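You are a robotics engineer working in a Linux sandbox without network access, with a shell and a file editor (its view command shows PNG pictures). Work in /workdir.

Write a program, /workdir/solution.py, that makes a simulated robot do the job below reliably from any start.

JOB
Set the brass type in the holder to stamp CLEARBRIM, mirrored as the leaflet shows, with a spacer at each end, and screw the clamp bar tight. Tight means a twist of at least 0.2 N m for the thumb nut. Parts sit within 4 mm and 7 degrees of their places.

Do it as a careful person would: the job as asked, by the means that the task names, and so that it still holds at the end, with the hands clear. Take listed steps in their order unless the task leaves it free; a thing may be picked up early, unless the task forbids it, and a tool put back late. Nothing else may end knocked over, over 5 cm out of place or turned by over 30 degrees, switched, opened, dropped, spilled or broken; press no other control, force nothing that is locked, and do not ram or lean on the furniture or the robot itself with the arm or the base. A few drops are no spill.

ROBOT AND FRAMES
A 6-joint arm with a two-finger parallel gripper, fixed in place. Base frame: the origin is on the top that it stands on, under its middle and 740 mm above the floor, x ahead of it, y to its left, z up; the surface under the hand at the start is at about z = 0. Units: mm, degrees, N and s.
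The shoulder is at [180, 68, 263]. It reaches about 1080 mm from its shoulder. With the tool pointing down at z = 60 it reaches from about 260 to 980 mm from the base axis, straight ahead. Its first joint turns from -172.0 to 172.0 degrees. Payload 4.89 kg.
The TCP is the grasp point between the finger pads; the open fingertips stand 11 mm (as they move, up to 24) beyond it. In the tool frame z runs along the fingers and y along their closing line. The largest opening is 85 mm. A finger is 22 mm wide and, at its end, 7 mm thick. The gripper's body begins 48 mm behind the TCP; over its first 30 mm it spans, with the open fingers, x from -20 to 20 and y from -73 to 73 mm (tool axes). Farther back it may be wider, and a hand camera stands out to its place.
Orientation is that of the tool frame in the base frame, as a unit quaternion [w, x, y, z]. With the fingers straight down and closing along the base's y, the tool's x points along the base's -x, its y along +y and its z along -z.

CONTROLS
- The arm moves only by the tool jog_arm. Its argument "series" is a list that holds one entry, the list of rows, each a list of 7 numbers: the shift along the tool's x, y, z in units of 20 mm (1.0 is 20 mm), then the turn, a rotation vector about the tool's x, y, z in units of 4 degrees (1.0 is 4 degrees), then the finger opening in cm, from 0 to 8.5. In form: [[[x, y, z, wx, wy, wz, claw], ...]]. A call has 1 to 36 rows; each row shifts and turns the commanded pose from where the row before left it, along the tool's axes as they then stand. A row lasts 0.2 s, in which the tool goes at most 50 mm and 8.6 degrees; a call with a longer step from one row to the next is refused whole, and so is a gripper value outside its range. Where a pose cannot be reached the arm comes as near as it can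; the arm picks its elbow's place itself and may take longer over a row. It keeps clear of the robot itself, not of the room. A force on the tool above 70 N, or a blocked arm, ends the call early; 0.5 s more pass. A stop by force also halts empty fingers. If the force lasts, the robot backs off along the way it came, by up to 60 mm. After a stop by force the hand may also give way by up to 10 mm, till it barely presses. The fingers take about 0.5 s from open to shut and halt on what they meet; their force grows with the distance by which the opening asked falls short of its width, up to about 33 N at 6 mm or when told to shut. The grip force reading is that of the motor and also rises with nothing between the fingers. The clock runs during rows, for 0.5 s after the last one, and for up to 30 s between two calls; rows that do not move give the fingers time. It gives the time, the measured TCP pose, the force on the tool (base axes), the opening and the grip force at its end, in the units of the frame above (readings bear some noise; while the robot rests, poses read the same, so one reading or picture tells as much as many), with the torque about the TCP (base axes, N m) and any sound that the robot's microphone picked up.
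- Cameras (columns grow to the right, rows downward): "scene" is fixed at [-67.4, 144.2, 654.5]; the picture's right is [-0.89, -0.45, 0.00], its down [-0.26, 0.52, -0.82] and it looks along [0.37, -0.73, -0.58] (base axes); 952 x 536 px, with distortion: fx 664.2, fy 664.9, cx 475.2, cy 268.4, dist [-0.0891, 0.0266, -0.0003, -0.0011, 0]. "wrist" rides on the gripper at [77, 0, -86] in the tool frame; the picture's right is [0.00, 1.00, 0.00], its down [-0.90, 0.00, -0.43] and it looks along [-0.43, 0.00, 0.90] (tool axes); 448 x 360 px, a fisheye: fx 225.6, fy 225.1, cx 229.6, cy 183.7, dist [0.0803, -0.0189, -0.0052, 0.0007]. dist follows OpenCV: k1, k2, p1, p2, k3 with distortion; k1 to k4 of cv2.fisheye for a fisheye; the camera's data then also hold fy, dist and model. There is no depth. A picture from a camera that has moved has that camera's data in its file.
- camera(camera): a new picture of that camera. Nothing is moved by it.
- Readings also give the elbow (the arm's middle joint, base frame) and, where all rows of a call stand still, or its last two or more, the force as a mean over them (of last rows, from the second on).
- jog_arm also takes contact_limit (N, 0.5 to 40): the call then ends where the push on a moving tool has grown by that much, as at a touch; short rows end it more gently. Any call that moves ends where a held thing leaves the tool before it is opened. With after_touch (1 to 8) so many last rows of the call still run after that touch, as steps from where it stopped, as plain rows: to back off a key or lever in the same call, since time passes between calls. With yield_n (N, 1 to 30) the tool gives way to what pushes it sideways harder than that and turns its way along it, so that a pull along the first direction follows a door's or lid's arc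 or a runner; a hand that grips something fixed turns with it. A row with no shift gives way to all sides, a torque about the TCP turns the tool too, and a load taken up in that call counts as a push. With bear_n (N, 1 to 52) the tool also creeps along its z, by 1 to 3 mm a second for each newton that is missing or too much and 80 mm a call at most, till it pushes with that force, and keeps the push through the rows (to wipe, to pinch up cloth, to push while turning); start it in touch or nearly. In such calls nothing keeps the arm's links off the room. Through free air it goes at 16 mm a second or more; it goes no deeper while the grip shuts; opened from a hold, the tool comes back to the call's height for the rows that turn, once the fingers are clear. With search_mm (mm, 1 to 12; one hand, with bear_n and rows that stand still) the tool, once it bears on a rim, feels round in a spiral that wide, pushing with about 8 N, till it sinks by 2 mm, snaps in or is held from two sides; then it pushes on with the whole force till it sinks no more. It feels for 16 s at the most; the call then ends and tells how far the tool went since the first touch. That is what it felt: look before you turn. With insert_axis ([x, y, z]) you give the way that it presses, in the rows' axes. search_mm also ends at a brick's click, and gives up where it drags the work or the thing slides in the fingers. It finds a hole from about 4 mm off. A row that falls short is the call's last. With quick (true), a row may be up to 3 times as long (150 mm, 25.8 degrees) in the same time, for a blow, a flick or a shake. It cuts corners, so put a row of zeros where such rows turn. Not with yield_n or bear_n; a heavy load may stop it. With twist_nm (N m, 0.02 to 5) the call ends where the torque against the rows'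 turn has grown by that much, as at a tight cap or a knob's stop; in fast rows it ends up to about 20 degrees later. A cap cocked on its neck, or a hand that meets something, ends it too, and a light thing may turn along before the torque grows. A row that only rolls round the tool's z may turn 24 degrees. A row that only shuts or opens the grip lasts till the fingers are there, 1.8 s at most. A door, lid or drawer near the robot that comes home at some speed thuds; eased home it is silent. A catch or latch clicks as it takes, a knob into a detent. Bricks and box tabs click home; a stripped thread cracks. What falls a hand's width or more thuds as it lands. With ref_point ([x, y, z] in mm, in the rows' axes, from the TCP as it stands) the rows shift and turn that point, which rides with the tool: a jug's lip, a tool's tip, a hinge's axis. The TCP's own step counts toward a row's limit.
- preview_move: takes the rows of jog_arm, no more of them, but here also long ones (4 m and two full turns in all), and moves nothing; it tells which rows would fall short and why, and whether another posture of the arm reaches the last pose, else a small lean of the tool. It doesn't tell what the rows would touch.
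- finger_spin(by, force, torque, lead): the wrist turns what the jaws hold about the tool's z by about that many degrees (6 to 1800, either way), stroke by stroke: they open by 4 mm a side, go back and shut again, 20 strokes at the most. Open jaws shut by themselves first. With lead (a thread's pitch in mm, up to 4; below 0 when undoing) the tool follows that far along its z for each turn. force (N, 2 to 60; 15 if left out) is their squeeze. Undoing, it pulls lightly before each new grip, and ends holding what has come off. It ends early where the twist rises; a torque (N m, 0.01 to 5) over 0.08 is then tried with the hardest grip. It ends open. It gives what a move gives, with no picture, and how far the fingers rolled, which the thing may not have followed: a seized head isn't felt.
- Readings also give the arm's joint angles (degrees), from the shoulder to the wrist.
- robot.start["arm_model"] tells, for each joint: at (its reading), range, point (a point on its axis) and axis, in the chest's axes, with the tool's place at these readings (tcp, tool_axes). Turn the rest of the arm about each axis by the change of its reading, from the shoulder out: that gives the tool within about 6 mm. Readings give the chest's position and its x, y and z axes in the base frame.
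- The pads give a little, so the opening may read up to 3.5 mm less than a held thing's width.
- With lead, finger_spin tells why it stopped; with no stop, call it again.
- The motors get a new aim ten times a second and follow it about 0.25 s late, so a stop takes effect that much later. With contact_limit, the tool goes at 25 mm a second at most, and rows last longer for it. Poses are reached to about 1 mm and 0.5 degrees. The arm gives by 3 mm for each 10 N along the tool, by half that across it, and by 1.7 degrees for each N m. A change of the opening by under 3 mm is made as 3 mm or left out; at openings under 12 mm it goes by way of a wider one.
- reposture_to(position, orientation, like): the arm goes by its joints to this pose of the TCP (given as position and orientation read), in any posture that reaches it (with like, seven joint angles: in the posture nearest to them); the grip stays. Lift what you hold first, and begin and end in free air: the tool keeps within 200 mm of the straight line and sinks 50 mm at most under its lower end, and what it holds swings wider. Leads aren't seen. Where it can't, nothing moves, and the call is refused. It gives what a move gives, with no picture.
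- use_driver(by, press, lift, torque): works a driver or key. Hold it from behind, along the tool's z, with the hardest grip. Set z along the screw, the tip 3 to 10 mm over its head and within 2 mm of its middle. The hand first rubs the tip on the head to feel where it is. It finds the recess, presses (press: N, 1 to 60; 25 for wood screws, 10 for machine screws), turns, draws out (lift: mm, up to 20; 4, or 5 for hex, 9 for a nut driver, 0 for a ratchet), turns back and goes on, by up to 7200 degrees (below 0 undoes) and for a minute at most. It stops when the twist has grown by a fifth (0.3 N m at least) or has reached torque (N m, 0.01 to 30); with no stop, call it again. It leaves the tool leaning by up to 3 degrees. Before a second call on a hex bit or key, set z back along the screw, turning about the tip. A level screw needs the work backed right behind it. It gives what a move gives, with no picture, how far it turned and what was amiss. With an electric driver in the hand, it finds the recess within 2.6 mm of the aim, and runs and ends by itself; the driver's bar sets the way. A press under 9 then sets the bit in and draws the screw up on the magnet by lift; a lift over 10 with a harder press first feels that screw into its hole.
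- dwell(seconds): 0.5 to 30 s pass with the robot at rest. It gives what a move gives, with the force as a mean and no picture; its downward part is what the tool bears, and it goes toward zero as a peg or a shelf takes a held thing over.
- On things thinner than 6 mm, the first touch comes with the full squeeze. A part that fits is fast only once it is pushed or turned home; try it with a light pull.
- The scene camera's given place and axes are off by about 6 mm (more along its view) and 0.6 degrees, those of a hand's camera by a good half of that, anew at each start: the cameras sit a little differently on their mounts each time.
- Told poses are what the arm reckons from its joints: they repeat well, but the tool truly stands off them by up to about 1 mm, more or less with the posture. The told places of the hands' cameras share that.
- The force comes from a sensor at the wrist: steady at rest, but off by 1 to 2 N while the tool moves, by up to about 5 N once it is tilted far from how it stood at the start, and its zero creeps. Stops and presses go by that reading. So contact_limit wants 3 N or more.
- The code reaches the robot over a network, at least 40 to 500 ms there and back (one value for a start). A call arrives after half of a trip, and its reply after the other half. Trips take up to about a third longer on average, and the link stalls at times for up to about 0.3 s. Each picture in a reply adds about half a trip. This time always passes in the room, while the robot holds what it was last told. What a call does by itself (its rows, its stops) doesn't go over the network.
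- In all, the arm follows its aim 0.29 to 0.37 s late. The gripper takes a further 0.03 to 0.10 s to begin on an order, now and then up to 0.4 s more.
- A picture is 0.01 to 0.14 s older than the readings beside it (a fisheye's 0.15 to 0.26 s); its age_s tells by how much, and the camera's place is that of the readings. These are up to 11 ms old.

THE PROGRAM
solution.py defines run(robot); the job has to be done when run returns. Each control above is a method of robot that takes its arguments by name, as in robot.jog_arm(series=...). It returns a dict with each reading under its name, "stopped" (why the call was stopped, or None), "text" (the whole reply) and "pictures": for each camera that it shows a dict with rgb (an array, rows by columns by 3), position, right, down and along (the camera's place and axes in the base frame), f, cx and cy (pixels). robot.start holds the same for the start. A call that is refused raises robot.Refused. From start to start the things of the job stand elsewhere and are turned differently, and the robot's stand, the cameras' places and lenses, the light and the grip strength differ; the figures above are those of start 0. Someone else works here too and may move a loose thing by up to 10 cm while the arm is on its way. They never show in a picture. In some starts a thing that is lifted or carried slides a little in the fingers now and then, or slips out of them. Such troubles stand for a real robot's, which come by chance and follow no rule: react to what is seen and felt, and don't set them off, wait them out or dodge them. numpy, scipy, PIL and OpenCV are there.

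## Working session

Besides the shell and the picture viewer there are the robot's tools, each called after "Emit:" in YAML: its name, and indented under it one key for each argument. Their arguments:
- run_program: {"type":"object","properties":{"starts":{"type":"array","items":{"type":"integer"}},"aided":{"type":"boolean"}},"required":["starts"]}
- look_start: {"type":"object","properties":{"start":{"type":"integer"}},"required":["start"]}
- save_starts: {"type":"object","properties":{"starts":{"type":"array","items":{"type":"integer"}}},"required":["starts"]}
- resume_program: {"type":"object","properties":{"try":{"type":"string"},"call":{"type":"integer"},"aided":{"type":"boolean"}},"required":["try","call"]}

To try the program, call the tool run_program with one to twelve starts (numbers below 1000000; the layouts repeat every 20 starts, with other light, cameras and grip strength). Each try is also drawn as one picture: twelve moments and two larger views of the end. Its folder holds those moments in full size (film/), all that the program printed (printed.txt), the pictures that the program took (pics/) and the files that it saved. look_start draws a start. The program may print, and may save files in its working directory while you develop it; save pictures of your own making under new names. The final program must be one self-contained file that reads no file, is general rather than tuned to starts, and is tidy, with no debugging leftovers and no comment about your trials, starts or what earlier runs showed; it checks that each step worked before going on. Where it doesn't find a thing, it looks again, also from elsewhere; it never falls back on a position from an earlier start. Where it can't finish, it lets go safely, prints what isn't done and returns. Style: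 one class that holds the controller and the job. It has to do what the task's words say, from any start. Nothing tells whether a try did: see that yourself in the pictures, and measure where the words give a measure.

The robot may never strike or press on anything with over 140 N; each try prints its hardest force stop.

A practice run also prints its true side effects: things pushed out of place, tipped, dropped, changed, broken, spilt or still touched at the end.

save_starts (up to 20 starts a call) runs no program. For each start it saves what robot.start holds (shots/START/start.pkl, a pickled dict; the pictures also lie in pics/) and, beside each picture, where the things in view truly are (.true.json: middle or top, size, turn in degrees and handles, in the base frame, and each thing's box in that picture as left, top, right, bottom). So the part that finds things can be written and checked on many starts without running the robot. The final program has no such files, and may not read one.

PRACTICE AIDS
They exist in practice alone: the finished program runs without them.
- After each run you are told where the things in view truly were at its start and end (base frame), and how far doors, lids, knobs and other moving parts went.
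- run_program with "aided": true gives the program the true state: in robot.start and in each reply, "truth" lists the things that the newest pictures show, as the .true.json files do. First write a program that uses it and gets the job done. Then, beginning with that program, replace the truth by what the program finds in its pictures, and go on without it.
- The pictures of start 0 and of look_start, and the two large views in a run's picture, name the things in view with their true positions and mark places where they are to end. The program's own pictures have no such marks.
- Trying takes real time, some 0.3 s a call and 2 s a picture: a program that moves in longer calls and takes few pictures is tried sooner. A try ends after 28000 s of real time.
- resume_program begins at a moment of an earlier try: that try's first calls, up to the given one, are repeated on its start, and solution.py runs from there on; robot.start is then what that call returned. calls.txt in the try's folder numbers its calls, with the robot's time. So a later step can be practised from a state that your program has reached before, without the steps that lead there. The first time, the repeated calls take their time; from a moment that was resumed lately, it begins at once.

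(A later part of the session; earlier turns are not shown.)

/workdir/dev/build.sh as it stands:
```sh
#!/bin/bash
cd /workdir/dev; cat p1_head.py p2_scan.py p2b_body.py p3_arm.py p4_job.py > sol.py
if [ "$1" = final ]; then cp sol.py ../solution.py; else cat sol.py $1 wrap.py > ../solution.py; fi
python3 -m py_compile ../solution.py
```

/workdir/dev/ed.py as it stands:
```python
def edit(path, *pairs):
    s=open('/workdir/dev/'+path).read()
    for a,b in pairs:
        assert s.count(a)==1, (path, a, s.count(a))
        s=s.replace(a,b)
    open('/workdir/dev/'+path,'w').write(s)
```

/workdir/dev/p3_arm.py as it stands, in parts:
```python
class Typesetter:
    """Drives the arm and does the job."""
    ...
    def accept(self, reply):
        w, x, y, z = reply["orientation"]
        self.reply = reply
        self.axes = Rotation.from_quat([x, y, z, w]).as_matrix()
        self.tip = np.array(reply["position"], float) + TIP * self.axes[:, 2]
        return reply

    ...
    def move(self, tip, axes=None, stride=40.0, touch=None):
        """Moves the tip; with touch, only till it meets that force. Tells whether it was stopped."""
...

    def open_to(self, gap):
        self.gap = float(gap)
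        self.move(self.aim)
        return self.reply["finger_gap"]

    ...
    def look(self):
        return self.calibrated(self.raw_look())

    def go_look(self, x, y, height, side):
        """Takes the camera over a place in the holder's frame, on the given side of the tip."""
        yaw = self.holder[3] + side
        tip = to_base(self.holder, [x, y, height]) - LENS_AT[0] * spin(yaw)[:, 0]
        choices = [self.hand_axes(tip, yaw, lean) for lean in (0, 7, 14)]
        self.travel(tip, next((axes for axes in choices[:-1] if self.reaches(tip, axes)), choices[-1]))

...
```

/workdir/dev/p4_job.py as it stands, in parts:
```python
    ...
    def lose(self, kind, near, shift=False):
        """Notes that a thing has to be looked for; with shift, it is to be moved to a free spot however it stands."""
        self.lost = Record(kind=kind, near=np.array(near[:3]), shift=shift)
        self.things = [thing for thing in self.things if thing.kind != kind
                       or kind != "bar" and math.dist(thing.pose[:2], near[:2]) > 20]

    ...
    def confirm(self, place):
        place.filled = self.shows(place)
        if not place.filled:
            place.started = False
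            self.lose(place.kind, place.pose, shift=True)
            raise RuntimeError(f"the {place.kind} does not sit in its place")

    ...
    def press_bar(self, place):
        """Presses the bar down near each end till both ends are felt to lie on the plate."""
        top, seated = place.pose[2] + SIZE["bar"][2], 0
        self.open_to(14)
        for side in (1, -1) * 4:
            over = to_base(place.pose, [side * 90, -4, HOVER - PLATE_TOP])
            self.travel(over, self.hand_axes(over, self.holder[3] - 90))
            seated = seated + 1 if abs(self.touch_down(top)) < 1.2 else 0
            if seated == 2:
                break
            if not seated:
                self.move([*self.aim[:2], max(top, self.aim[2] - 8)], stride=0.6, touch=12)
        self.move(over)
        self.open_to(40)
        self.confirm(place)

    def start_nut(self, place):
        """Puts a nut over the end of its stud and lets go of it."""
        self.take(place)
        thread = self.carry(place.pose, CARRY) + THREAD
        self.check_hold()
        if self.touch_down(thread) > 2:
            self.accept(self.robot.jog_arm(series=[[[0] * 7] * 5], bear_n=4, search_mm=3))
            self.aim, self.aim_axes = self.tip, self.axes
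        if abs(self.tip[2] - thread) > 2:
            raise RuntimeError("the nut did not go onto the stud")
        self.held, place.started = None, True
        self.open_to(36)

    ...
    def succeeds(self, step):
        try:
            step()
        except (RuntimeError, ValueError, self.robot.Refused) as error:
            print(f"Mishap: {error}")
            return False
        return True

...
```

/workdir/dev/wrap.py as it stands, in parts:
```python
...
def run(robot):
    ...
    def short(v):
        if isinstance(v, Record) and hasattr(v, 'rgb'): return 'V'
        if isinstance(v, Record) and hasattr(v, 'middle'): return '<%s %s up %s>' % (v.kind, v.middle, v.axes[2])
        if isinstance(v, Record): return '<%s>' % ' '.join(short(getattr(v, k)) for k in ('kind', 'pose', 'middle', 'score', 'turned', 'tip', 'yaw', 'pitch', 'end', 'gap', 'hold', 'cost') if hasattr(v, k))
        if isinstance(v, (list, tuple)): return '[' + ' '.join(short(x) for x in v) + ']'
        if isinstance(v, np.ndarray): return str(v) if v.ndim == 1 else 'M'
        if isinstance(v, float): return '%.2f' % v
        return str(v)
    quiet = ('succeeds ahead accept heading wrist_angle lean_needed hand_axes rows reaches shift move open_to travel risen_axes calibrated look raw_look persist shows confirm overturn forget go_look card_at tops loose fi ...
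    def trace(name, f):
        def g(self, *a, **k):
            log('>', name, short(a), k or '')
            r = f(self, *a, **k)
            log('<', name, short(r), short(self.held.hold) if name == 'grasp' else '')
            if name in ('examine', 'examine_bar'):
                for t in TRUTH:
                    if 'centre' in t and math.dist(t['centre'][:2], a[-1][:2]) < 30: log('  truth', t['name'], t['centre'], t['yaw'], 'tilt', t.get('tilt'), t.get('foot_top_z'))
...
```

```bash
cd /workdir/runs; grep -n -E "finger_spin|^!!|< nut_height|> screw_down|> start_nut" 032_start108/log.txt | cut -c1-260 | tail -75
```

```text
1849:!! Mishap: the C slipped in the fingers
2439:!! Mishap: the I slipped in the fingers
6016:!! Mishap: the spacer did not reach the slot's floor
6527:> start_nut [<nut [ 471.32 -215.76   26.6   180.05]>] 
6750:> screw_down [<nut [ 471.32 -215.76   26.6   180.05]>] 
6763:< nut_height 5.70 
6765:   #836 finger_spin{'by': 900.0, 'force': 15, 'torque': 0.25, 'lead': 1.0} t=1553 [471.1, -216.1, 57.8] F [-0.5, -0.5, -0.9] Tz -0.04 gap 37.2  {'fingers rolled': 900.0, 'strokes': 6}
6779:< nut_height 3.20 
6781:   #846 finger_spin{'by': 900.0, 'force': 15, 'torque': 0.25, 'lead': 1.0} t=1620 [471.5, -216.2, 57.4] F [-0.6, 0.1, -0.6] Tz -0.01 gap 37.6 it turns too hard, or the strokes slip, at about 0.19 N m {'fingers rolled': 458.0, 'strokes': 5}
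6795:< nut_height 2.10 
6797:   #856 finger_spin{'by': 900.0, 'force': 15, 'torque': 0.25, 'lead': 1.0} t=1664 [471.5, -216.1, 57.3] F [-0.5, 0.6, -1.1] Tz 0.01 gap 38.4 the twist at the wrist rose to the torque asked for {'fingers rolled': 61.0, 'strokes': 3}
6811:< nut_height 1.90 
6813:   #866 finger_spin{'by': 900.0, 'force': 15, 'torque': 0.25, 'lead': 1.0} t=1704 [471.9, -216.0, 57.4] F [0.1, -0.2, -0.2] Tz -0.02 gap 37.6 the twist at the wrist rose to the torque asked for {'fingers rolled': 7.0, 'strokes': 2}
6827:< nut_height 2.00 
6829:   #876 finger_spin{'by': 900.0, 'force': 15, 'torque': 0.24000000000000002, 'lead': 1.0} t=1746 [472.5, -216.1, 57.2] F [-0.8, -0.4, 0.0] Tz 0.01 gap 38.4 the twist at the wrist rose to the torque asked for {'fingers rolled': 8.0, 'strokes': 2}
6843:< nut_height 1.90 
6845:   #886 finger_spin{'by': 900.0, 'force': 15, 'torque': 0.23, 'lead': 1.0} t=1788 [472.0, -215.9, 57.1] F [0.2, -0.8, -1.0] Tz -0.02 gap 38.4 the twist at the wrist rose to the torque asked for {'fingers rolled': 8.0, 'strokes': 2}
6859:< nut_height 1.80 
6861:   #896 finger_spin{'by': 900.0, 'force': 15, 'torque': 0.22, 'lead': 1.0} t=1832 [472.2, -216.3, 56.7] F [-1.0, 0.0, -1.3] Tz -0.02 gap 39.6 the twist at the wrist rose to the torque asked for {'fingers rolled': 17.0, 'strokes': 2}
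6875:< nut_height 1.90 
6877:   #906 finger_spin{'by': 900.0, 'force': 15, 'torque': 0.22, 'lead': 1.0} t=1875 [472.4, -216.1, 57.0] F [-1.2, -0.3, -1.0] Tz 0.0 gap 39.6 the twist at the wrist rose to the torque asked for {'fingers rolled': 18.0, 'strokes': 2}
6891:< nut_height 2.00 
6893:   #916 finger_spin{'by': 900.0, 'force': 15, 'torque': 0.2, 'lead': 1.0} t=1918 [471.5, -215.7, 56.5] F [-0.9, 0.4, -0.4] Tz -0.01 gap 39.6 the twist at the wrist rose to the torque asked for {'fingers rolled': 19.0, 'strokes': 2}
6895:!! Mishap: the nut is not tight
6900:> screw_down [<nut [ 471.32 -215.76   26.6   180.05]>] 
6913:< nut_height 1.60 
6915:   #927 finger_spin{'by': 900.0, 'force': 15, 'torque': 0.25, 'lead': 1.0} t=1963 [471.6, -215.8, 57.2] F [-0.2, -0.3, -0.4] Tz -0.01 gap 39.6 the twist at the wrist rose to the torque asked for {'fingers rolled': 40.0, 'strokes': 2}
6929:< nut_height 1.80 
6931:   #937 finger_spin{'by': 900.0, 'force': 15, 'torque': 0.25, 'lead': 1.0} t=2011 [471.7, -215.8, 56.9] F [-0.3, -0.1, 0.0] Tz -0.01 gap 39.6 the twist at the wrist rose to the torque asked for {'fingers rolled': 40.0, 'strokes': 2}
6945:< nut_height 1.90 
6947:   #947 finger_spin{'by': 900.0, 'force': 15, 'torque': 0.25, 'lead': 1.0} t=2057 [470.8, -215.7, 57.0] F [-0.2, -0.3, -0.3] Tz -0.03 gap 38.4 the twist at the wrist rose to the torque asked for {'fingers rolled': 50.0, 'strokes': 2}
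6961:< nut_height 1.60 
6963:   #957 finger_spin{'by': 900.0, 'force': 15, 'torque': 0.25, 'lead': 1.0} t=2099 [470.8, -215.9, 57.2] F [-0.8, 0.0, -0.3] Tz -0.01 gap 37.6 the twist at the wrist rose to the torque asked for {'fingers rolled': 0.0, 'strokes': 2}
6977:< nut_height 1.90 
6979:   #967 finger_spin{'by': 900.0, 'force': 15, 'torque': 0.24000000000000002, 'lead': 1.0} t=2142 [470.9, -215.7, 57.0] F [-0.5, -0.6, 0.0] Tz -0.01 gap 37.6 the twist at the wrist rose to the torque asked for {'fingers rolled': 0.0, 'strokes': 2}
6993:< nut_height 1.80 
6995:   #977 finger_spin{'by': 900.0, 'force': 15, 'torque': 0.23, 'lead': 1.0} t=2184 [471.3, -215.8, 56.7] F [0.0, 0.2, 0.3] Tz -0.02 gap 37.6 the twist at the wrist rose to the torque asked for {'fingers rolled': 0.0, 'strokes': 2}
7009:< nut_height 1.70 
7011:   #987 finger_spin{'by': 900.0, 'force': 15, 'torque': 0.22, 'lead': 1.0} t=2226 [471.2, -215.8, 56.9] F [-0.5, 0.4, 0.3] Tz 0.0 gap 37.6 the twist at the wrist rose to the torque asked for {'fingers rolled': 0.0, 'strokes': 2}
7025:< nut_height 1.90 
7027:   #997 finger_spin{'by': 900.0, 'force': 15, 'torque': 0.22, 'lead': 1.0} t=2268 [471.4, -215.8, 57.5] F [0.0, -0.8, -0.1] Tz 0.0 gap 37.6 the twist at the wrist rose to the torque asked for {'fingers rolled': 1.0, 'strokes': 2}
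7041:< nut_height 1.90 
7043:   #1007 finger_spin{'by': 900.0, 'force': 15, 'torque': 0.2, 'lead': 1.0} t=2310 [471.5, -215.8, 56.7] F [-0.3, 0.4, 0.0] Tz -0.03 gap 37.6 the twist at the wrist rose to the torque asked for {'fingers rolled': 0.0, 'strokes': 2}
7045:!! Mishap: the nut is not tight
7050:> screw_down [<nut [ 471.32 -215.76   26.6   180.05]>] 
7063:< nut_height 1.70 
7065:   #1018 finger_spin{'by': 900.0, 'force': 15, 'torque': 0.25, 'lead': 1.0} t=2355 [471.4, -215.7, 56.7] F [-0.1, 0.4, -0.3] Tz -0.01 gap 37.6 the twist at the wrist rose to the torque asked for {'fingers rolled': 8.0, 'strokes': 2}
7079:< nut_height 1.70 
7081:   #1028 finger_spin{'by': 900.0, 'force': 15, 'torque': 0.25, 'lead': 1.0} t=2398 [471.7, -215.7, 57.1] F [0.4, 0.6, -0.3] Tz -0.03 gap 38.4 the twist at the wrist rose to the torque asked for {'fingers rolled': 8.0, 'strokes': 2}
7095:< nut_height 1.80 
7097:   #1038 finger_spin{'by': 900.0, 'force': 15, 'torque': 0.25, 'lead': 1.0} t=2440 [471.8, -215.8, 57.1] F [-0.1, -0.4, -0.2] Tz 0.0 gap 38.4 the twist at the wrist rose to the torque asked for {'fingers rolled': 8.0, 'strokes': 2}
7111:< nut_height 1.50 
7113:   #1048 finger_spin{'by': 900.0, 'force': 15, 'torque': 0.25, 'lead': 1.0} t=2483 [471.7, -215.8, 56.7] F [0.6, 0.1, -0.3] Tz 0.0 gap 38.4 the twist at the wrist rose to the torque asked for {'fingers rolled': 8.0, 'strokes': 2}
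7127:< nut_height 1.60 
7129:   #1058 finger_spin{'by': 900.0, 'force': 15, 'torque': 0.24000000000000002, 'lead': 1.0} t=2525 [472.0, -216.1, 57.2] F [-0.6, -0.3, -0.7] Tz -0.05 gap 39.6 the twist at the wrist rose to the torque asked for {'fingers rolled': 17.0, 'strokes': 2}
7143:< nut_height 1.70 
7145:   #1068 finger_spin{'by': 900.0, 'force': 15, 'torque': 0.23, 'lead': 1.0} t=2567 [471.2, -215.8, 57.2] F [-0.4, 0.0, 0.2] Tz -0.04 gap 39.6 the twist at the wrist rose to the torque asked for {'fingers rolled': 18.0, 'strokes': 2}
7159:< nut_height 1.70 
7161:   #1078 finger_spin{'by': 900.0, 'force': 15, 'torque': 0.22, 'lead': 1.0} t=2648 [471.4, -215.6, 55.0] F [-0.4, 0.1, -0.4] Tz -0.04 gap 39.6 the twist at the wrist rose to the torque asked for {'fingers rolled': 643.0, 'strokes': 6}
7175:< nut_height -0.10 
7177:   #1088 finger_spin{'by': 60.0, 'force': 15, 'torque': 0.30000000000000004, 'lead': 1.0} t=2689 [471.7, -215.8, 54.9] F [-0.5, -0.3, -0.2] Tz -0.01 gap 39.6 the twist at the wrist rose to the torque asked for {'fingers rolled': 18.0, 'strokes': 2}
7182:> start_nut [<nut [ 728.92 -215.52   26.6   180.05]>] 
7403:> screw_down [<nut [ 728.92 -215.52   26.6   180.05]>] 
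7416:< nut_height 6.10 
7418:   #1117 finger_spin{'by': 900.0, 'force': 15, 'torque': 0.25, 'lead': 1.0} t=2806 [728.7, -215.9, 59.3] F [-0.9, -0.3, -0.9] Tz -0.03 gap 38.4  {'fingers rolled': 900.0, 'strokes': 6}
7432:< nut_height 3.30 
7434:   #1127 finger_spin{'by': 900.0, 'force': 15, 'torque': 0.25, 'lead': 1.0} t=2886 [728.7, -215.7, 55.3] F [-0.5, 0.1, -0.6] Tz 0.0 gap 37.2  {'fingers rolled': 900.0, 'strokes': 6}
7448:< nut_height 0.90 
7450:   #1137 finger_spin{'by': 900.0, 'force': 15, 'torque': 0.25, 'lead': 1.0} t=2950 [728.9, -215.5, 55.0] F [-0.5, -0.3, -1.2] Tz 0.0 gap 36.4 the twist at the wrist rose to the torque asked for {'fingers rolled': 380.0, 'strokes': 5}
7464:< nut_height -0.20 
7466:   #1147 finger_spin{'by': 60.0, 'force': 15, 'torque': 0.30000000000000004, 'lead': 1.0} t=2994 [729.1, -215.7, 54.5] F [-0.7, -0.5, -0.3] Tz 0.0 gap 37.2  {'fingers rolled': 60.0, 'strokes': 2}
7479:!! CLEARBRIM is set and clamped.
```

```bash
cd /workdir/runs; awk 'NR>=6440 && NR<=6527' 032_start108/log.txt | grep -E "jog_arm|press_bar|touch_down" | cut -c1-190 | tail -32; echo; awk 'NR>=6720 && NR<=6815' 032_start108/log.txt | cut -c1-200
```

```text
   #782 jog_arm t=1390 [509.1, -211.2, 79.2] F [-0.8, -0.2, -1.0] Tz 0.0 gap 13.6  
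> touch_down [26.60] 
   #783 jog_arm{'contact_limit': 5} t=1393 [509.2, -211.2, 56.5] F [-0.6, -0.7, -0.1] Tz -0.01 gap 13.6 stopped in row 9: the force on the tool changed by as much as was aske {'stopped in ro
   #784 jog_arm{'contact_limit': 3} t=1394 [509.2, -211.2, 56.6] F [-0.7, -0.6, -0.8] Tz 0.0 gap 13.6 stopped in row 5: the force on the tool changed by as much as was aske {'stopped in row 
< touch_down 6.00 
   #785 jog_arm{'contact_limit': 12} t=1398 [509.2, -211.2, 56.5] F [-0.8, 0.4, 0.9] Tz 0.02 gap 13.6 stopped in row 11: the force on the tool changed by as much as was ask {'stopped in row 
   #786 jog_arm t=1399 [509.0, -210.7, 78.9] F [-0.4, -0.6, -0.9] Tz -0.02 gap 13.6  
   #787 jog_arm t=1401 [690.5, -210.9, 78.7] F [-0.3, -0.2, -0.6] Tz -0.02 gap 13.6  
> touch_down [26.60] 
   #788 jog_arm{'contact_limit': 5} t=1403 [690.6, -211.0, 72.2] F [-1.3, -0.3, -0.1] Tz 0.0 gap 13.6 stopped in row 5: the force on the tool changed by as much as was aske {'stopped in row 
   #789 jog_arm{'contact_limit': 3} t=1405 [690.5, -211.4, 72.3] F [-0.7, 0.0, -0.4] Tz 0.0 gap 13.6 stopped in row 5: the force on the tool changed by as much as was aske {'stopped in row 5
< touch_down 21.70 
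   #790 jog_arm{'contact_limit': 12} t=1408 [690.7, -211.3, 72.2] F [-0.7, -0.7, 0.0] Tz 0.0 gap 13.6 stopped in row 12: the force on the tool changed by as much as was ask {'stopped in row 
   #791 jog_arm t=1409 [690.4, -211.4, 79.1] F [-0.8, -0.2, -0.8] Tz -0.01 gap 13.6  
   #792 jog_arm t=1411 [509.6, -211.4, 78.8] F [-0.4, -0.2, -1.3] Tz 0.01 gap 13.6  
> touch_down [26.60] 
   #793 jog_arm{'contact_limit': 5} t=1414 [509.9, -211.5, 56.3] F [-1.0, 0.0, 0.6] Tz -0.03 gap 13.6 stopped in row 9: the force on the tool changed by as much as was aske {'stopped in row 
   #794 jog_arm{'contact_limit': 3} t=1416 [509.9, -211.4, 56.4] F [-0.9, 0.0, -0.2] Tz -0.03 gap 13.6 stopped in row 5: the force on the tool changed by as much as was aske {'stopped in row
< touch_down 5.80 
   #795 jog_arm{'contact_limit': 12} t=1419 [510.5, -211.5, 56.4] F [-1.3, 0.4, 1.4] Tz -0.01 gap 13.6 stopped in row 10: the force on the tool changed by as much as was ask {'stopped in row
   #796 jog_arm t=1421 [509.2, -211.6, 79.4] F [-0.8, -0.8, -1.3] Tz -0.04 gap 13.6  
   #797 jog_arm t=1423 [689.2, -212.0, 79.0] F [-0.2, 0.3, -1.3] Tz -0.02 gap 13.6  
> touch_down [26.60] 
   #798 jog_arm{'contact_limit': 5} t=1424 [689.2, -212.4, 72.1] F [-1.5, 0.0, -0.1] Tz -0.01 gap 13.6 stopped in row 5: the force on the tool changed by as much as was aske {'stopped in row
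   #799 jog_arm{'contact_limit': 3} t=1426 [689.3, -212.4, 72.1] F [-1.3, -0.2, -0.4] Tz -0.01 gap 13.6 stopped in row 5: the force on the tool changed by as much as was aske {'stopped in ro
< touch_down 21.50 
   #800 jog_arm{'contact_limit': 12} t=1430 [689.8, -212.8, 72.2] F [-1.3, 0.0, 0.9] Tz 0.0 gap 13.6 stopped in row 12: the force on the tool changed by as much as was ask {'stopped in row 1
   #801 jog_arm t=1431 [689.8, -211.3, 79.0] F [-1.2, -0.3, -1.0] Tz 0.0 gap 13.6  
   #802 jog_arm t=1432 [689.7, -211.5, 78.9] F [-1.2, -0.3, -1.0] Tz -0.01 gap 39.6  
   #805 jog_arm t=1435 [689.6, -211.5, 124.1] F [-0.6, -0.3, -0.9] Tz -0.03 gap 39.6  
   #806 jog_arm t=1436 [599.1, -277.8, 124.7] F [-0.5, -0.8, -0.7] Tz -0.03 gap 39.6  
< press_bar None 

< parts [<T [ 374.96 -194.71    0.6   179.58] 0.97> <nut [ 939.31 -160.62    0.6    67.38] 0.93> <P [ 687.12 -134.09    0.6   175.31] 0.96> <nut [ 270.69 -324.44    0.6    31.01] 0.84> <spacer [ 513.4
> parts [] 
< parts [<T [ 374.96 -194.71    0.6   179.58] 0.97> <nut [ 939.31 -160.62    0.6    67.38] 0.93> <P [ 687.12 -134.09    0.6   175.31] 0.96> <nut [ 270.69 -324.44    0.6    31.01] 0.84> <spacer [ 513.4
   #813 preview every row is in reach
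< choose_grip <nut [ 270.69 -324.44    0.6    61.01] 0 [ 270.69 -324.44    4.6 ] 2.01> 
> grasp [<nut [ 270.69 -324.44    0.6    31.01] 0.84> <nut [ 270.69 -324.44    0.6    61.01] 0 [ 270.69 -324.44    4.6 ] 2.01> [ 270.69 -324.44   55.  ]] 
   #814 jog_arm t=1446 [270.6, -324.3, 79.4] F [-1.3, -0.3, -1.0] Tz 0.0 gap 32.8  
> lose [nut [ 270.69 -324.44    0.6    31.01]] {'shift': True}
< lose None 
   #815 jog_arm{'contact_limit': 5} t=1451 [270.7, -324.7, 28.7] F [-0.5, -0.7, -0.9] Tz 0.01 gap 32.8  
   #816 jog_arm t=1452 [270.7, -324.7, 28.7] F [-0.4, 0.5, 1.0] Tz 0.0 gap 24.0  
   #817 view 153
   #818 jog_arm t=1454 [270.7, -324.6, 33.9] F [-0.5, -0.3, -2.1] Tz -0.03 gap 24.0  
< grasp None [-0.13 -0.    4.02]
< take None 
> carry [[ 471.32 -215.76   26.6   180.05] 46.00] 
   #819 jog_arm t=1456 [270.6, -324.3, 74.1] F [-1.1, -0.1, -1.5] Tz -0.03 gap 24.0  
   #820 jog_arm t=1458 [389.9, -260.9, 74.6] F [-0.8, -0.1, -0.6] Tz -0.01 gap 24.0  
   #821 jog_arm t=1462 [471.8, -215.8, 74.2] F [-0.8, 0.1, -0.9] Tz -0.02 gap 24.0  
< carry 30.62 
> check_hold [] 
   #822 view 154
< check_hold None 
> touch_down [36.82] 
   #823 jog_arm{'contact_limit': 5} t=1464 [471.1, -216.0, 63.8] F [-1.0, 0.0, -1.2] Tz -0.01 gap 24.0  
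   #824 jog_arm{'contact_limit': 3} t=1467 [471.5, -215.9, 61.3] F [-0.6, 0.1, -1.0] Tz -0.01 gap 24.0 stopped in row 8: the force on the tool changed by as much as was aske {'stopped in row 8': "the 
   #825 jog_arm{'contact_limit': 3} t=1469 [471.5, -215.9, 61.3] F [-1.0, 0.1, -0.6] Tz -0.01 gap 24.0 stopped in row 4: the force on the tool changed by as much as was aske {'stopped in row 4': "the 
< touch_down 0.48 
   #826 jog_arm t=1470 [471.5, -215.9, 61.3] F [-0.8, 0.3, -1.0] Tz -0.01 gap 36.4  
< start_nut None 
> screw_down [<nut [ 471.32 -215.76   26.6   180.05]>] 
> nut_height [<nut [ 471.32 -215.76   26.6   180.05]>] 
   #827 jog_arm t=1471 [471.3, -215.6, 88.8] F [-0.4, -0.2, -0.7] Tz -0.02 gap 36.4  
   #828 jog_arm t=1477 [471.2, -215.6, 89.1] F [-0.8, -0.3, -1.1] Tz -0.01 gap 36.4  
   #829 jog_arm t=1478 [471.2, -215.6, 89.1] F [-0.7, -0.3, -0.9] Tz -0.01 gap 14.5  
> touch_down [45.80 8.70] 
   #830 jog_arm{'contact_limit': 5} t=1481 [471.5, -216.1, 73.0] F [-1.3, -0.1, -1.0] Tz 0.02 gap 14.5  
   #831 jog_arm{'contact_limit': 3} t=1484 [471.4, -215.9, 69.3] F [-0.9, 0.2, -0.3] Tz 0.0 gap 14.5 stopped in row 12: the force on the tool changed by as much as was ask {'stopped in row 12': "the f
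   #832 jog_arm{'contact_limit': 3} t=1486 [471.4, -216.0, 69.3] F [-1.1, 0.2, -0.4] Tz 0.0 gap 14.5 stopped in row 5: the force on the tool changed by as much as was aske {'stopped in row 5': "the fo
< touch_down -0.50 
   #833 jog_arm t=1487 [471.4, -216.0, 73.2] F [-1.2, -0.8, -1.2] Tz -0.03 gap 14.5  
   #834 jog_arm t=1488 [471.4, -216.0, 73.3] F [-1.2, -1.0, -1.4] Tz -0.03 gap 38.4  
   #835 jog_arm{'contact_limit': 5} t=1490 [471.1, -215.7, 60.6] F [-0.9, -0.3, -1.0] Tz 0.0 gap 38.4  
< nut_height 5.70 
> twist [900.00 0.25 1.00] 
   #836 finger_spin{'by': 900.0, 'force': 15, 'torque': 0.25, 'lead': 1.0} t=1553 [471.1, -216.1, 57.8] F [-0.5, -0.5, -0.9] Tz -0.04 gap 37.2  {'fingers rolled': 900.0, 'strokes': 6}
< twist False 
> nut_height [<nut [ 471.32 -215.76   26.6   180.05]>] 
   #837 jog_arm t=1554 [471.0, -215.9, 89.0] F [-0.7, -0.4, -1.0] Tz -0.02 gap 37.2  
   #838 jog_arm t=1555 [471.7, -216.3, 89.1] F [-0.8, -0.6, -0.5] Tz -0.02 gap 37.2  
   #839 jog_arm t=1557 [471.7, -216.3, 89.1] F [-0.8, -0.3, -0.6] Tz -0.02 gap 14.5  
> touch_down [45.80 8.70] 
   #840 jog_arm{'contact_limit': 5} t=1559 [471.7, -216.0, 72.7] F [-1.2, 0.1, -1.1] Tz 0.0 gap 14.5  
   #841 jog_arm{'contact_limit': 3} t=1563 [471.6, -216.3, 66.8] F [-0.2, -0.1, -0.7] Tz 0.03 gap 14.5 stopped in row 17: the force on the tool changed by as much as was ask {'stopped in row 17': "the
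   #842 jog_arm{'contact_limit': 3} t=1565 [471.5, -216.3, 66.8] F [-0.2, 0.1, -0.4] Tz 0.02 gap 14.5 stopped in row 5: the force on the tool changed by as much as was aske {'stopped in row 5': "the f
< touch_down -3.00 
   #843 jog_arm t=1566 [471.6, -216.2, 70.8] F [0.0, 0.0, -0.9] Tz -0.01 gap 14.5  
   #844 jog_arm t=1568 [471.6, -216.2, 70.9] F [-0.1, 0.0, -0.6] Tz -0.02 gap 38.4  
   #845 jog_arm{'contact_limit': 5} t=1570 [471.7, -216.1, 58.7] F [-0.8, -0.3, -0.3] Tz 0.0 gap 38.4  
< nut_height 3.20 
> twist [900.00 0.25 1.00] 
   #846 finger_spin{'by': 900.0, 'force': 15, 'torque': 0.25, 'lead': 1.0} t=1620 [471.5, -216.2, 57.4] F [-0.6, 0.1, -0.6] Tz -0.01 gap 37.6 it turns too hard, or the strokes slip, at about 0.19 N m 
< twist False 
> nut_height [<nut [ 471.32 -215.76   26.6   180.05]>] 
   #847 jog_arm t=1621 [471.0, -215.6, 88.6] F [-0.8, -1.1, -1.3] Tz -0.02 gap 37.6  
   #848 jog_arm t=1624 [471.6, -216.0, 89.1] F [-0.9, 0.3, -1.0] Tz -0.01 gap 37.6  
   #849 jog_arm t=1625 [471.7, -215.9, 89.0] F [-0.6, 0.1, -1.0] Tz -0.02 gap 14.5  
> touch_down [45.80 8.70] 
   #850 jog_arm{'contact_limit': 5} t=1627 [471.9, -216.2, 72.7] F [-0.5, -0.2, -0.7] Tz 0.0 gap 14.5  
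   #851 jog_arm{'contact_limit': 3} t=1632 [471.9, -215.8, 65.7] F [0.1, -0.1, -0.1] Tz 0.0 gap 14.5 stopped in row 19: the force on the tool changed by as much as was ask {'stopped in row 19': "the f
   #852 jog_arm{'contact_limit': 3} t=1634 [471.9, -215.8, 65.7] F [0.0, 0.1, -0.2] Tz 0.0 gap 14.5 stopped in row 5: the force on the tool changed by as much as was aske {'stopped in row 5': "the for
< touch_down -4.10 
   #853 jog_arm t=1635 [471.8, -215.9, 69.3] F [0.0, -0.4, -1.2] Tz -0.01 gap 14.5  
   #854 jog_arm t=1636 [471.9, -216.0, 69.4] F [0.2, -0.7, -1.2] Tz 0.0 gap 38.4  
   #855 jog_arm{'contact_limit': 5} t=1638 [471.9, -216.2, 57.3] F [0.5, -0.7, -0.8] Tz 0.01 gap 38.4  
< nut_height 2.10 
> twist [900.00 0.25 1.00] 
   #856 finger_spin{'by': 900.0, 'force': 15, 'torque': 0.25, 'lead': 1.0} t=1664 [471.5, -216.1, 57.3] F [-0.5, 0.6, -1.1] Tz 0.01 gap 38.4 the twist at the wrist rose to the torque asked for {'finge
< twist True 
> nut_height [<nut [ 471.32 -215.76   26.6   180.05]>] 
   #857 jog_arm t=1665 [471.3, -215.9, 89.0] F [-0.9, -0.2, -2.0] Tz -0.03 gap 35.5  
   #858 jog_arm t=1668 [471.5, -215.8, 88.9] F [-0.6, 0.4, -0.1] Tz -0.01 gap 35.5  
   #859 jog_arm t=1670 [471.5, -215.8, 88.8] F [-0.7, 0.5, -0.4] Tz -0.01 gap 14.5  
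> touch_down [45.80 8.70] 
   #860 jog_arm{'contact_limit': 5} t=1672 [471.6, -215.8, 72.5] F [-0.6, -0.6, -0.6] Tz -0.01 gap 14.5  
   #861 jog_arm{'contact_limit': 3} t=1677 [471.9, -216.1, 65.5] F [0.1, 0.2, -0.4] Tz -0.01 gap 14.5 stopped in row 18: the force on the tool changed by as much as was ask {'stopped in row 18': "the 
   #862 jog_arm{'contact_limit': 3} t=1678 [471.6, -215.9, 65.5] F [-0.8, 0.2, -0.7] Tz -0.01 gap 14.5 stopped in row 3: the force on the tool changed by as much as was aske {'stopped in row 3': "the 
< touch_down -4.30 
   #863 jog_arm t=1679 [471.8, -215.9, 69.4] F [-0.6, -0.4, -1.1] Tz -0.01 gap 14.5  
   #864 jog_arm t=1681 [471.8, -216.0, 69.5] F [-0.9, -0.4, -1.3] Tz 0.0 gap 38.4  
   #865 jog_arm{'contact_limit': 5} t=1683 [471.7, -216.1, 57.2] F [-0.8, -0.4, -0.7] Tz 0.01 gap 38.4  
< nut_height 1.90 
> twist [900.00 0.25 1.00] 
   #866 finger_spin{'by': 900.0, 'force': 15, 'torque': 0.25, 'lead': 1.0} t=1704 [471.9, -216.0, 57.4] F [0.1, -0.2, -0.2] Tz -0.02 gap 37.6 the twist at the wrist rose to the torque asked for {'fing
< twist True 
> nut_height [<nut [ 471.32 -215.76   26.6   180.05]>] 
```

```bash
cd /workdir/runs; grep -v -E "^(> parts|< parts)" 032_start108/log.txt > /tmp/l108; n=$(grep -n "> start_bar" /tmp/l108 | head -1 | cut -d: -f1); sed -n "$n,+78p" /tmp/l108 | cut -c1-175; sed -i 's/ sits feel lower_to / sits feel lower_to parts /' ../dev/wrap.py
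```

```text
> start_bar [<bar [ 600.12 -215.64   14.6   180.05]>] 
> take [<bar [ 600.12 -215.64   14.6   180.05]>] 
> find [bar [ 600.12 -215.64   14.6   180.05]] 
< find <bar [556.68 -20.38   0.6    7.73]> 
> choose_grip [<bar [556.68 -20.38   0.6    7.73]> [ 600.12 -215.64   14.6   180.05]] 
   #741 preview every row is in reach
< choose_grip <bar [556.68 -20.38   0.6  187.73] 0 [528.94 -24.15   7.6 ] 4.26> 
   #742 jog_arm t=1309 [599.6, -297.3, 124.5] F [0.0, 0.1, -1.4] Tz -0.01 gap 40.5  
   #743 jog_arm t=1310 [600.1, -260.4, 78.7] F [-0.5, -0.7, -1.5] Tz 0.0 gap 40.5  
   #744 jog_arm t=1314 [529.4, -23.8, 79.5] F [-0.2, -1.2, -0.5] Tz 0.0 gap 40.5  
> look_at [<bar [556.68 -20.38   0.6    7.73]>] 
   #745 view 147
< look_at None 
> find [bar [556.68 -20.38   0.6    7.73]] 
< find <bar [557.29 -20.78   0.6    7.63]> 
> choose_grip [<bar [557.29 -20.78   0.6    7.63]> [ 600.12 -215.64   14.6   180.05]] 
   #746 preview every row is in reach
< choose_grip <bar [557.29 -20.78   0.6  187.63] 0 [529.54 -24.5    7.6 ] 3.50> 
> grasp [<bar [557.29 -20.78   0.6    7.63]> <bar [557.29 -20.78   0.6  187.63] 0 [529.54 -24.5    7.6 ] 3.50> [529.54 -24.5   55.  ]] 
   #747 jog_arm t=1318 [529.5, -24.1, 79.5] F [-0.3, -1.0, -0.5] Tz -0.01 gap 33.2  
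> lose [bar [557.29 -20.78   0.6    7.63]] {'shift': True}
< lose None 
   #748 jog_arm{'contact_limit': 5} t=1322 [530.1, -24.1, 31.3] F [0.1, -0.9, -0.2] Tz 0.0 gap 33.2  
   #749 jog_arm t=1324 [530.0, -24.1, 31.4] F [-1.3, -0.9, -0.1] Tz 0.02 gap 26.0  
   #750 view 148
   #751 jog_arm t=1326 [529.4, -24.2, 36.5] F [-0.4, 0.1, -3.7] Tz -0.04 gap 26.0  
< grasp None [27.97  0.    6.44]
< take None 
> carry [[ 600.12 -215.14   14.6   180.05] 46.00] 
   #752 jog_arm t=1328 [529.9, -24.7, 88.8] F [-0.7, -0.3, -3.5] Tz -0.02 gap 26.0  
   #753 jog_arm t=1330 [572.3, -215.2, 89.0] F [-0.1, -0.6, -3.9] Tz -0.01 gap 26.0  
< carry 21.04 
> check_hold [] 
   #754 view 149
< check_hold None 
   #755 jog_arm t=1332 [572.4, -215.1, 88.8] F [-0.3, -0.3, -3.8] Tz -0.01 gap 26.0  
> touch_down [44.40 2] 
   #756 jog_arm{'contact_limit': 5} t=1334 [572.3, -215.4, 71.8] F [-0.3, 0.0, -2.8] Tz 0.01 gap 26.0  
   #757 jog_arm{'contact_limit': 3} t=1338 [572.2, -215.3, 66.9] F [-0.1, -0.1, -1.4] Tz 0.01 gap 26.0  
< touch_down -inf 
> release [] 
   #758 jog_arm t=1339 [572.3, -215.3, 66.8] F [-0.4, -0.3, -0.8] Tz 0.01 gap 31.6  
   #759 jog_arm t=1340 [572.7, -215.2, 91.3] F [-0.3, -0.4, -1.9] Tz -0.02 gap 31.6  
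   #760 jog_arm t=1342 [572.6, -215.2, 91.3] F [-0.5, -0.3, -1.9] Tz -0.01 gap 40.8  
< release None 
< start_bar None 
> press_bar [<bar [ 600.12 -215.64   14.6   180.05]>] 
   #761 jog_arm t=1343 [572.6, -215.2, 91.3] F [-0.4, -0.4, -1.7] Tz -0.02 gap 13.6  
   #762 jog_arm t=1347 [510.3, -212.0, 79.6] F [0.1, -0.1, -0.6] Tz 0.0 gap 13.6  
> touch_down [26.60] 
   #763 jog_arm{'contact_limit': 5} t=1350 [510.5, -211.3, 56.6] F [-1.2, -0.6, 0.3] Tz -0.02 gap 13.6 stopped in row 9: the force on the tool changed by as much as was aske {
   #764 jog_arm{'contact_limit': 3} t=1352 [510.6, -211.4, 56.6] F [-1.0, -0.7, 0.3] Tz -0.02 gap 13.6 stopped in row 6: the force on the tool changed by as much as was aske {
< touch_down 6.00 
   #765 jog_arm{'contact_limit': 12} t=1355 [510.9, -211.3, 56.7] F [-0.7, -0.3, -0.4] Tz -0.02 gap 13.6 stopped in row 11: the force on the tool changed by as much as was ask
   #766 jog_arm t=1356 [510.6, -211.5, 79.2] F [0.1, -0.4, -0.4] Tz -0.03 gap 13.6  
   #767 jog_arm t=1358 [688.9, -210.8, 78.5] F [-0.5, -0.2, -1.0] Tz 0.0 gap 13.6  
> touch_down [26.60] 
   #768 jog_arm{'contact_limit': 5} t=1360 [689.6, -211.4, 72.0] F [-1.3, -0.8, 0.4] Tz -0.01 gap 13.6 stopped in row 5: the force on the tool changed by as much as was aske {
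   #769 jog_arm{'contact_limit': 3} t=1362 [689.7, -211.4, 72.0] F [-1.5, -0.7, 0.3] Tz -0.01 gap 13.6 stopped in row 5: the force on the tool changed by as much as was aske {
< touch_down 21.40 
   #770 jog_arm{'contact_limit': 12} t=1365 [690.3, -211.2, 72.2] F [-2.5, -1.4, 1.1] Tz -0.01 gap 13.6 stopped in row 12: the force on the tool changed by as much as was ask 
   #771 jog_arm t=1366 [689.4, -212.1, 79.2] F [-0.2, -1.2, -0.8] Tz -0.02 gap 13.6  
   #772 jog_arm t=1368 [509.3, -211.5, 79.3] F [-0.6, -0.3, -1.0] Tz 0.0 gap 13.6  
> touch_down [26.60] 
   #773 jog_arm{'contact_limit': 5} t=1371 [509.5, -212.1, 56.4] F [-1.0, -0.7, -0.6] Tz 0.0 gap 13.6 stopped in row 9: the force on the tool changed by as much as was aske {'
   #774 jog_arm{'contact_limit': 3} t=1373 [509.6, -212.1, 56.4] F [-0.8, -0.8, -1.0] Tz 0.01 gap 13.6 stopped in row 5: the force on the tool changed by as much as was aske {
< touch_down 5.80 
   #775 jog_arm{'contact_limit': 12} t=1376 [510.1, -212.1, 56.3] F [-0.4, -0.7, -0.9] Tz 0.01 gap 13.6 stopped in row 10: the force on the tool changed by as much as was ask 
   #776 jog_arm t=1377 [509.5, -211.6, 79.4] F [-1.0, -0.5, -0.4] Tz -0.02 gap 13.6  
   #777 jog_arm t=1380 [690.2, -211.7, 78.5] F [-0.2, 0.2, -0.8] Tz 0.0 gap 13.6  
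> touch_down [26.60] 
   #778 jog_arm{'contact_limit': 5} t=1381 [689.8, -211.6, 72.3] F [-1.1, 0.3, -0.1] Tz -0.01 gap 13.6 stopped in row 5: the force on the tool changed by as much as was aske {
   #779 jog_arm{'contact_limit': 3} t=1383 [689.9, -211.5, 72.3] F [-1.0, 0.0, -0.2] Tz 0.0 gap 13.6 stopped in row 5: the force on the tool changed by as much as was aske {'s
< touch_down 21.70 
   #780 jog_arm{'contact_limit': 12} t=1386 [690.6, -211.8, 72.2] F [-1.6, -0.3, 1.4] Tz -0.01 gap 13.6 stopped in row 12: the force on the tool changed by as much as was ask 
   #781 jog_arm t=1388 [689.4, -211.8, 78.9] F [-1.3, -0.5, -0.9] Tz -0.02 gap 13.6  
   #782 jog_arm t=1390 [509.1, -211.2, 79.2] F [-0.8, -0.2, -1.0] Tz 0.0 gap 13.6  
> touch_down [26.60] 
   #783 jog_arm{'contact_limit': 5} t=1393 [509.2, -211.2, 56.5] F [-0.6, -0.7, -0.1] Tz -0.01 gap 13.6 stopped in row 9: the force on the tool changed by as much as was aske 
```

```bash
cd /workdir/runs; for d in 030_start* 032_start* 02[0-9]_start*; do [ -f $d/log.txt ] && grep -q "> press_bar" $d/log.txt && echo "$d $(awk '/^> start_bar/{f=1} /^< press_bar/{f=0} f&&/^< touch_down/{printf "%s ", $3} /^> press_bar/{printf "| "}' $d/log.txt | cut -c1-120)"; done
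```

```text
030_start100 -inf | -0.20 0.00 
030_start101 2.10 -inf | -0.00 -0.00 
030_start102 0.70 0.50 1.60 -inf | -0.30 0.00 
030_start103 -inf | -0.00 -0.10 
030_start104 -inf | -0.20 -0.40 
030_start105 1.00 1.20 -inf | -0.20 -0.30 
030_start106 -inf | 0.10 0.10 
030_start107 -inf | -0.10 -0.10 
030_start116 -inf | -0.10 -0.00 
030_start117 -inf | -0.10 -0.10 
030_start118 1.63 -inf | 0.10 -0.10 
030_start119 -inf | -0.20 -0.10 
032_start108 -inf | 6.00 21.40 5.80 21.70 6.00 21.70 5.80 21.50 
032_start110 -inf | -0.10 0.10 
032_start111 -inf | 0.00 0.00 
032_start113 -inf | -0.10 0.00 
032_start114 -inf | -0.30 -0.20 
020_start10 | 
020_start9 | 
028_start11 -0.40 13.40 12.95 13.22 14.09 13.84 12.81 14.41 14.03 -inf 0.70 0.90 1.60 -inf | 0.10 -0.10 
```

```bash
cd /workdir/runs; for d in 030_start* 032_start*; do echo "$d $(awk '/^> start_bar/{f=1} /^> release/{f=0} f&&/^> check_hold/{g=1} f&&g&&/jog_arm/{match($0,/[0-9.]+\] F \[[^]]*\]/); s=substr($0,RSTART,RLENGTH); gsub(/\] F \[[^,]*, [^,]*, /,":",s); gsub(/\]/,"",s); printf "%s ", s} /^> press_bar/{g=0}' $d/log.txt | cut -c1-200)"; done; ls 032_start108/*.pkl; cat ../dev/x_r.py
```

```text
030_start100 88.5:-2.3 70.7:-2.0 66.2:-2.6 
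030_start101 88.5:-2.5 71.4:-2.3 70.5:-2.1 70.4:-1.7 73.3:-2.3 73.5:-2.7 70.9:-2.4 68.7:-2.3 66.6:-2.3 
030_start102 89.0:-2.4 70.8:-2.7 69.3:-3.1 68.9:-2.8 72.1:-3.2 72.1:-3.1 71.1:-2.8 68.5:-2.5 68.7:-3.2 71.8:-3.6 72.2:-4.1 71.5:-3.1 69.6:-2.8 69.8:-1.3 72.0:-2.5 72.5:-3.1 70.6:-2.7 67.7:-2.1 65.6:-3.1 
030_start103 88.9:-2.2 71.2:-1.1 68.0:-1.9 66.2:-1.6 
030_start104 88.3:-3.0 71.0:-2.7 65.8:-2.8 
030_start105 90.1:-2.6 71.5:-1.9 69.2:-1.6 69.2:-2.0 71.7:-2.4 72.0:-2.0 71.2:-2.1 69.1:-1.6 69.4:-1.8 71.7:-2.6 71.9:-2.8 71.0:-2.7 68.7:-2.2 66.7:-1.8 
030_start106 88.9:-3.4 71.2:-3.3 68.6:-2.1 65.3:-3.0 
030_start107 90.0:-2.1 70.5:-1.7 65.7:-1.5 
030_start116 87.7:-1.6 71.0:-1.8 66.3:-1.6 
030_start117 90.0:-2.6 71.3:-2.0 66.4:-2.8 
030_start118 89.8:-2.9 71.2:-2.4 65.6:-3.1 
030_start119 88.4:-2.9 71.4:-2.0 65.8:-2.1 
032_start108 88.8:-3.8 71.8:-2.8 66.9:-1.4 
032_start110 89.8:-2.5 71.2:-2.0 66.6:-1.8 
032_start111 88.8:-2.8 71.2:-2.5 66.1:-2.4 
032_start113 87.9:-2.5 71.2:-2.8 66.3:-2.6 
032_start114 89.6:-2.1 71.7:-2.0 67.0:-2.0 
032_start108/rec.pkl
032_start108/state_0.pkl
032_start108/state_1007.pkl
032_start108/state_193.pkl
032_start108/state_444.pkl
032_start108/state_657.pkl
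032_start108/state_916.pkl
RESUME='/workdir/runs/028_start11/state_576.pkl'
MAXCALLS=1000
PLAN={'nut':4}
TILT=(35,58)

_check = Typesetter.check_hold
RNG = None
def check_hold(self):
    global PLAN, RNG
    if RNG is None:
        RNG = np.random.default_rng(int(abs(self.holder[0]) * 100) + globals().get('SEED', 0))
        if PLAN is None:
            PLAN = {k: 1 for k in ['spacer', 'nut', *RNG.choice(list('CLEARBIM'), 3, replace=False)]}
            PLAN['bar'] = int(RNG.random() < 0.5)
    kind = self.held.kind
    if PLAN.get(kind) and (RNG.random() < 0.6 or kind in ('nut', 'bar')):
        PLAN[kind] -= 1
        big = kind == 'bar'
        self.move(self.aim + [0, 0, RNG.uniform(4, 14)])
        self.move(self.ahead([RNG.uniform(-25, 25), RNG.uniform(-80, 5), 0]), self.aim_axes @ turn([0, RNG.uniform(-3, 3) if big else (1 if "TILT" in globals() else RNG.choice([-1, 1])) * RNG.uniform(*globals().get("TILT",(10, 30))), RNG.uniform(-8, 8)]))
        held, self.held = self.held, None
        self.open_to(45); self.open_to(0); self.held = held
        self.move(self.aim)
    _check(self)
Typesetter.check_hold = check_hold
```

```bash
cd /workdir/dev; python3 - <<'E'
from ed import edit
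edit('p3_arm.py',
('''    def open_to(self, gap):''',
'''    def bear_down(self, force):
        """Presses down with this force, feeling round in a small spiral for a way to sink."""
        self.accept(self.robot.jog_arm(series=[[[0] * 6 + [self.gap / 10]] * 5], bear_n=force, search_mm=3))
        self.aim, self.aim_axes = self.tip, self.axes

    def open_to(self, gap):'''))
edit('p4_job.py',
('''            self.accept(self.robot.jog_arm(series=[[[0] * 7] * 5], bear_n=4, search_mm=3))
            self.aim, self.aim_axes = self.tip, self.axes
''','''            self.bear_down(4)
'''),
('''        """Presses the bar down near each end till both ends are felt to lie on the plate."""''',
'''        """Works the bar down near each end, onto a stud that it may have missed, till both ends lie on the plate."""'''),
('''                self.move([*self.aim[:2], max(top, self.aim[2] - 8)], stride=0.6, touch=12)
        self.move(over)
        self.open_to(40)
        self.confirm(place)
''','''                self.bear_down(12)
        self.move(over)
        self.open_to(40)
        if seated < 2:
            place.started = False
            self.lose("bar", place.pose, shift=True)
            raise RuntimeError("the bar does not lie on the plate")
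        self.confirm(place)
'''))
E
cat > x_b.py <<'E'
RESUME='/workdir/runs/032_start108/state_657.pkl'
MAXCALLS=300
ENTRY='bartest'
def bartest(self):
    self.held = self.lost = None
    self.aim, self.aim_axes, self.gap = self.tip, self.axes, 40
    *row, bar, r, l = self.places
    for p in row: p.filled = True
    self.things = [t for t in self.things if t.kind in ('nut', 'P', 'T')]
    bar.started = True
    self.go_look(0, -60, 100, -90); self.look()
    self.succeeds(lambda: self.press_bar(bar))
    self.go_look(0, -60, 100, -90); self.look()
Typesetter.bartest = bartest
E
./build.sh x_b.py
```

```text
(no output)
```

Emit:
resume_program:
  try: "032_start108"
  call: 760
  aided: true

```text
start 108: the program ran to its end; ended at 1416 s after 31 calls; force stops 0; side effects: none; picture: runs/033_start108/film.png
truly, at the start (base frame, mm): end spacer middle [822.0, -133.0, 10.0], turned 178.0 degrees; letter c type middle [435.0, -162.0, 12.0], turned 69.0 degrees; letter l type middle [787.0, -211.0, 12.0], turned 127.0 degrees; letter e type middle [782.0, -127.0, 12.0], turned -48.0 degrees; letter a type middle [784.0, -284.0, 12.0], turned 30.0 degrees; letter r type middle [613.0, -119.0, 12.0], turned -177.0 degrees; letter b type middle [640.0, -166.0, 12.0], turned 3.0 degrees; letter r type middle [553.0, -292.0, 12.0], turned -119.0 degrees; letter i type middle [865.0, -195.0, 12.0], turned 0.0 degrees; letter m type middle [572.0, -150.0, 12.0], turned 158.0 degrees; end spacer middle [300.0, -57.0, 10.0], turned 4.0 degrees; clamp bar middle [557.0, -21.0, 6.0], turned 8.0 degrees; thumb nut middle [271.0, -324.0, 7.0], turned 39.0 degrees; thumb nut middle [939.0, -161.0, 7.0], turned -130.0 degrees; letter t type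 middle [375.0, -195.0, 12.0], turned -180.0 degrees; letter p type middle [687.0, -135.0, 12.0], turned 176.0 degrees
truly, at the end (base frame, mm): end spacer middle [684.0, -240.0, 28.0], turned 0.0 degrees; letter c type middle [530.0, -240.0, 30.0], turned -180.0 degrees; letter l type middle [547.0, -240.0, 30.0], turned -180.0 degrees; letter e type middle [562.0, -240.0, 30.0], turned -180.0 degrees; letter a type middle [580.0, -240.0, 30.0], turned -180.0 degrees; letter r type middle [633.0, -240.0, 30.0], turned 180.0 degrees; letter b type middle [616.0, -240.0, 30.0], turned 180.0 degrees; letter r type middle [599.0, -240.0, 30.0], turned -180.0 degrees; letter i type middle [647.0, -240.0, 30.0], turned 180.0 degrees; letter m type middle [665.0, -240.0, 30.0], turned 180.0 degrees; end spacer middle [513.0, -240.0, 28.0], turned -180.0 degrees; clamp bar middle [600.0, -216.0, 20.0], turned 0.0 degrees; thumb nut middle [271.0, -324.0, 7.0], turned 39.0 degrees; thumb nut middle [939.0, -161.0, 7.0], turned -130.0 degrees; letter p type middle [687.0, -135.0, 12.0], turned 176.0 degrees; letter t type middle [375.0, -195.0, 12.0], turned -180.0 degrees
```

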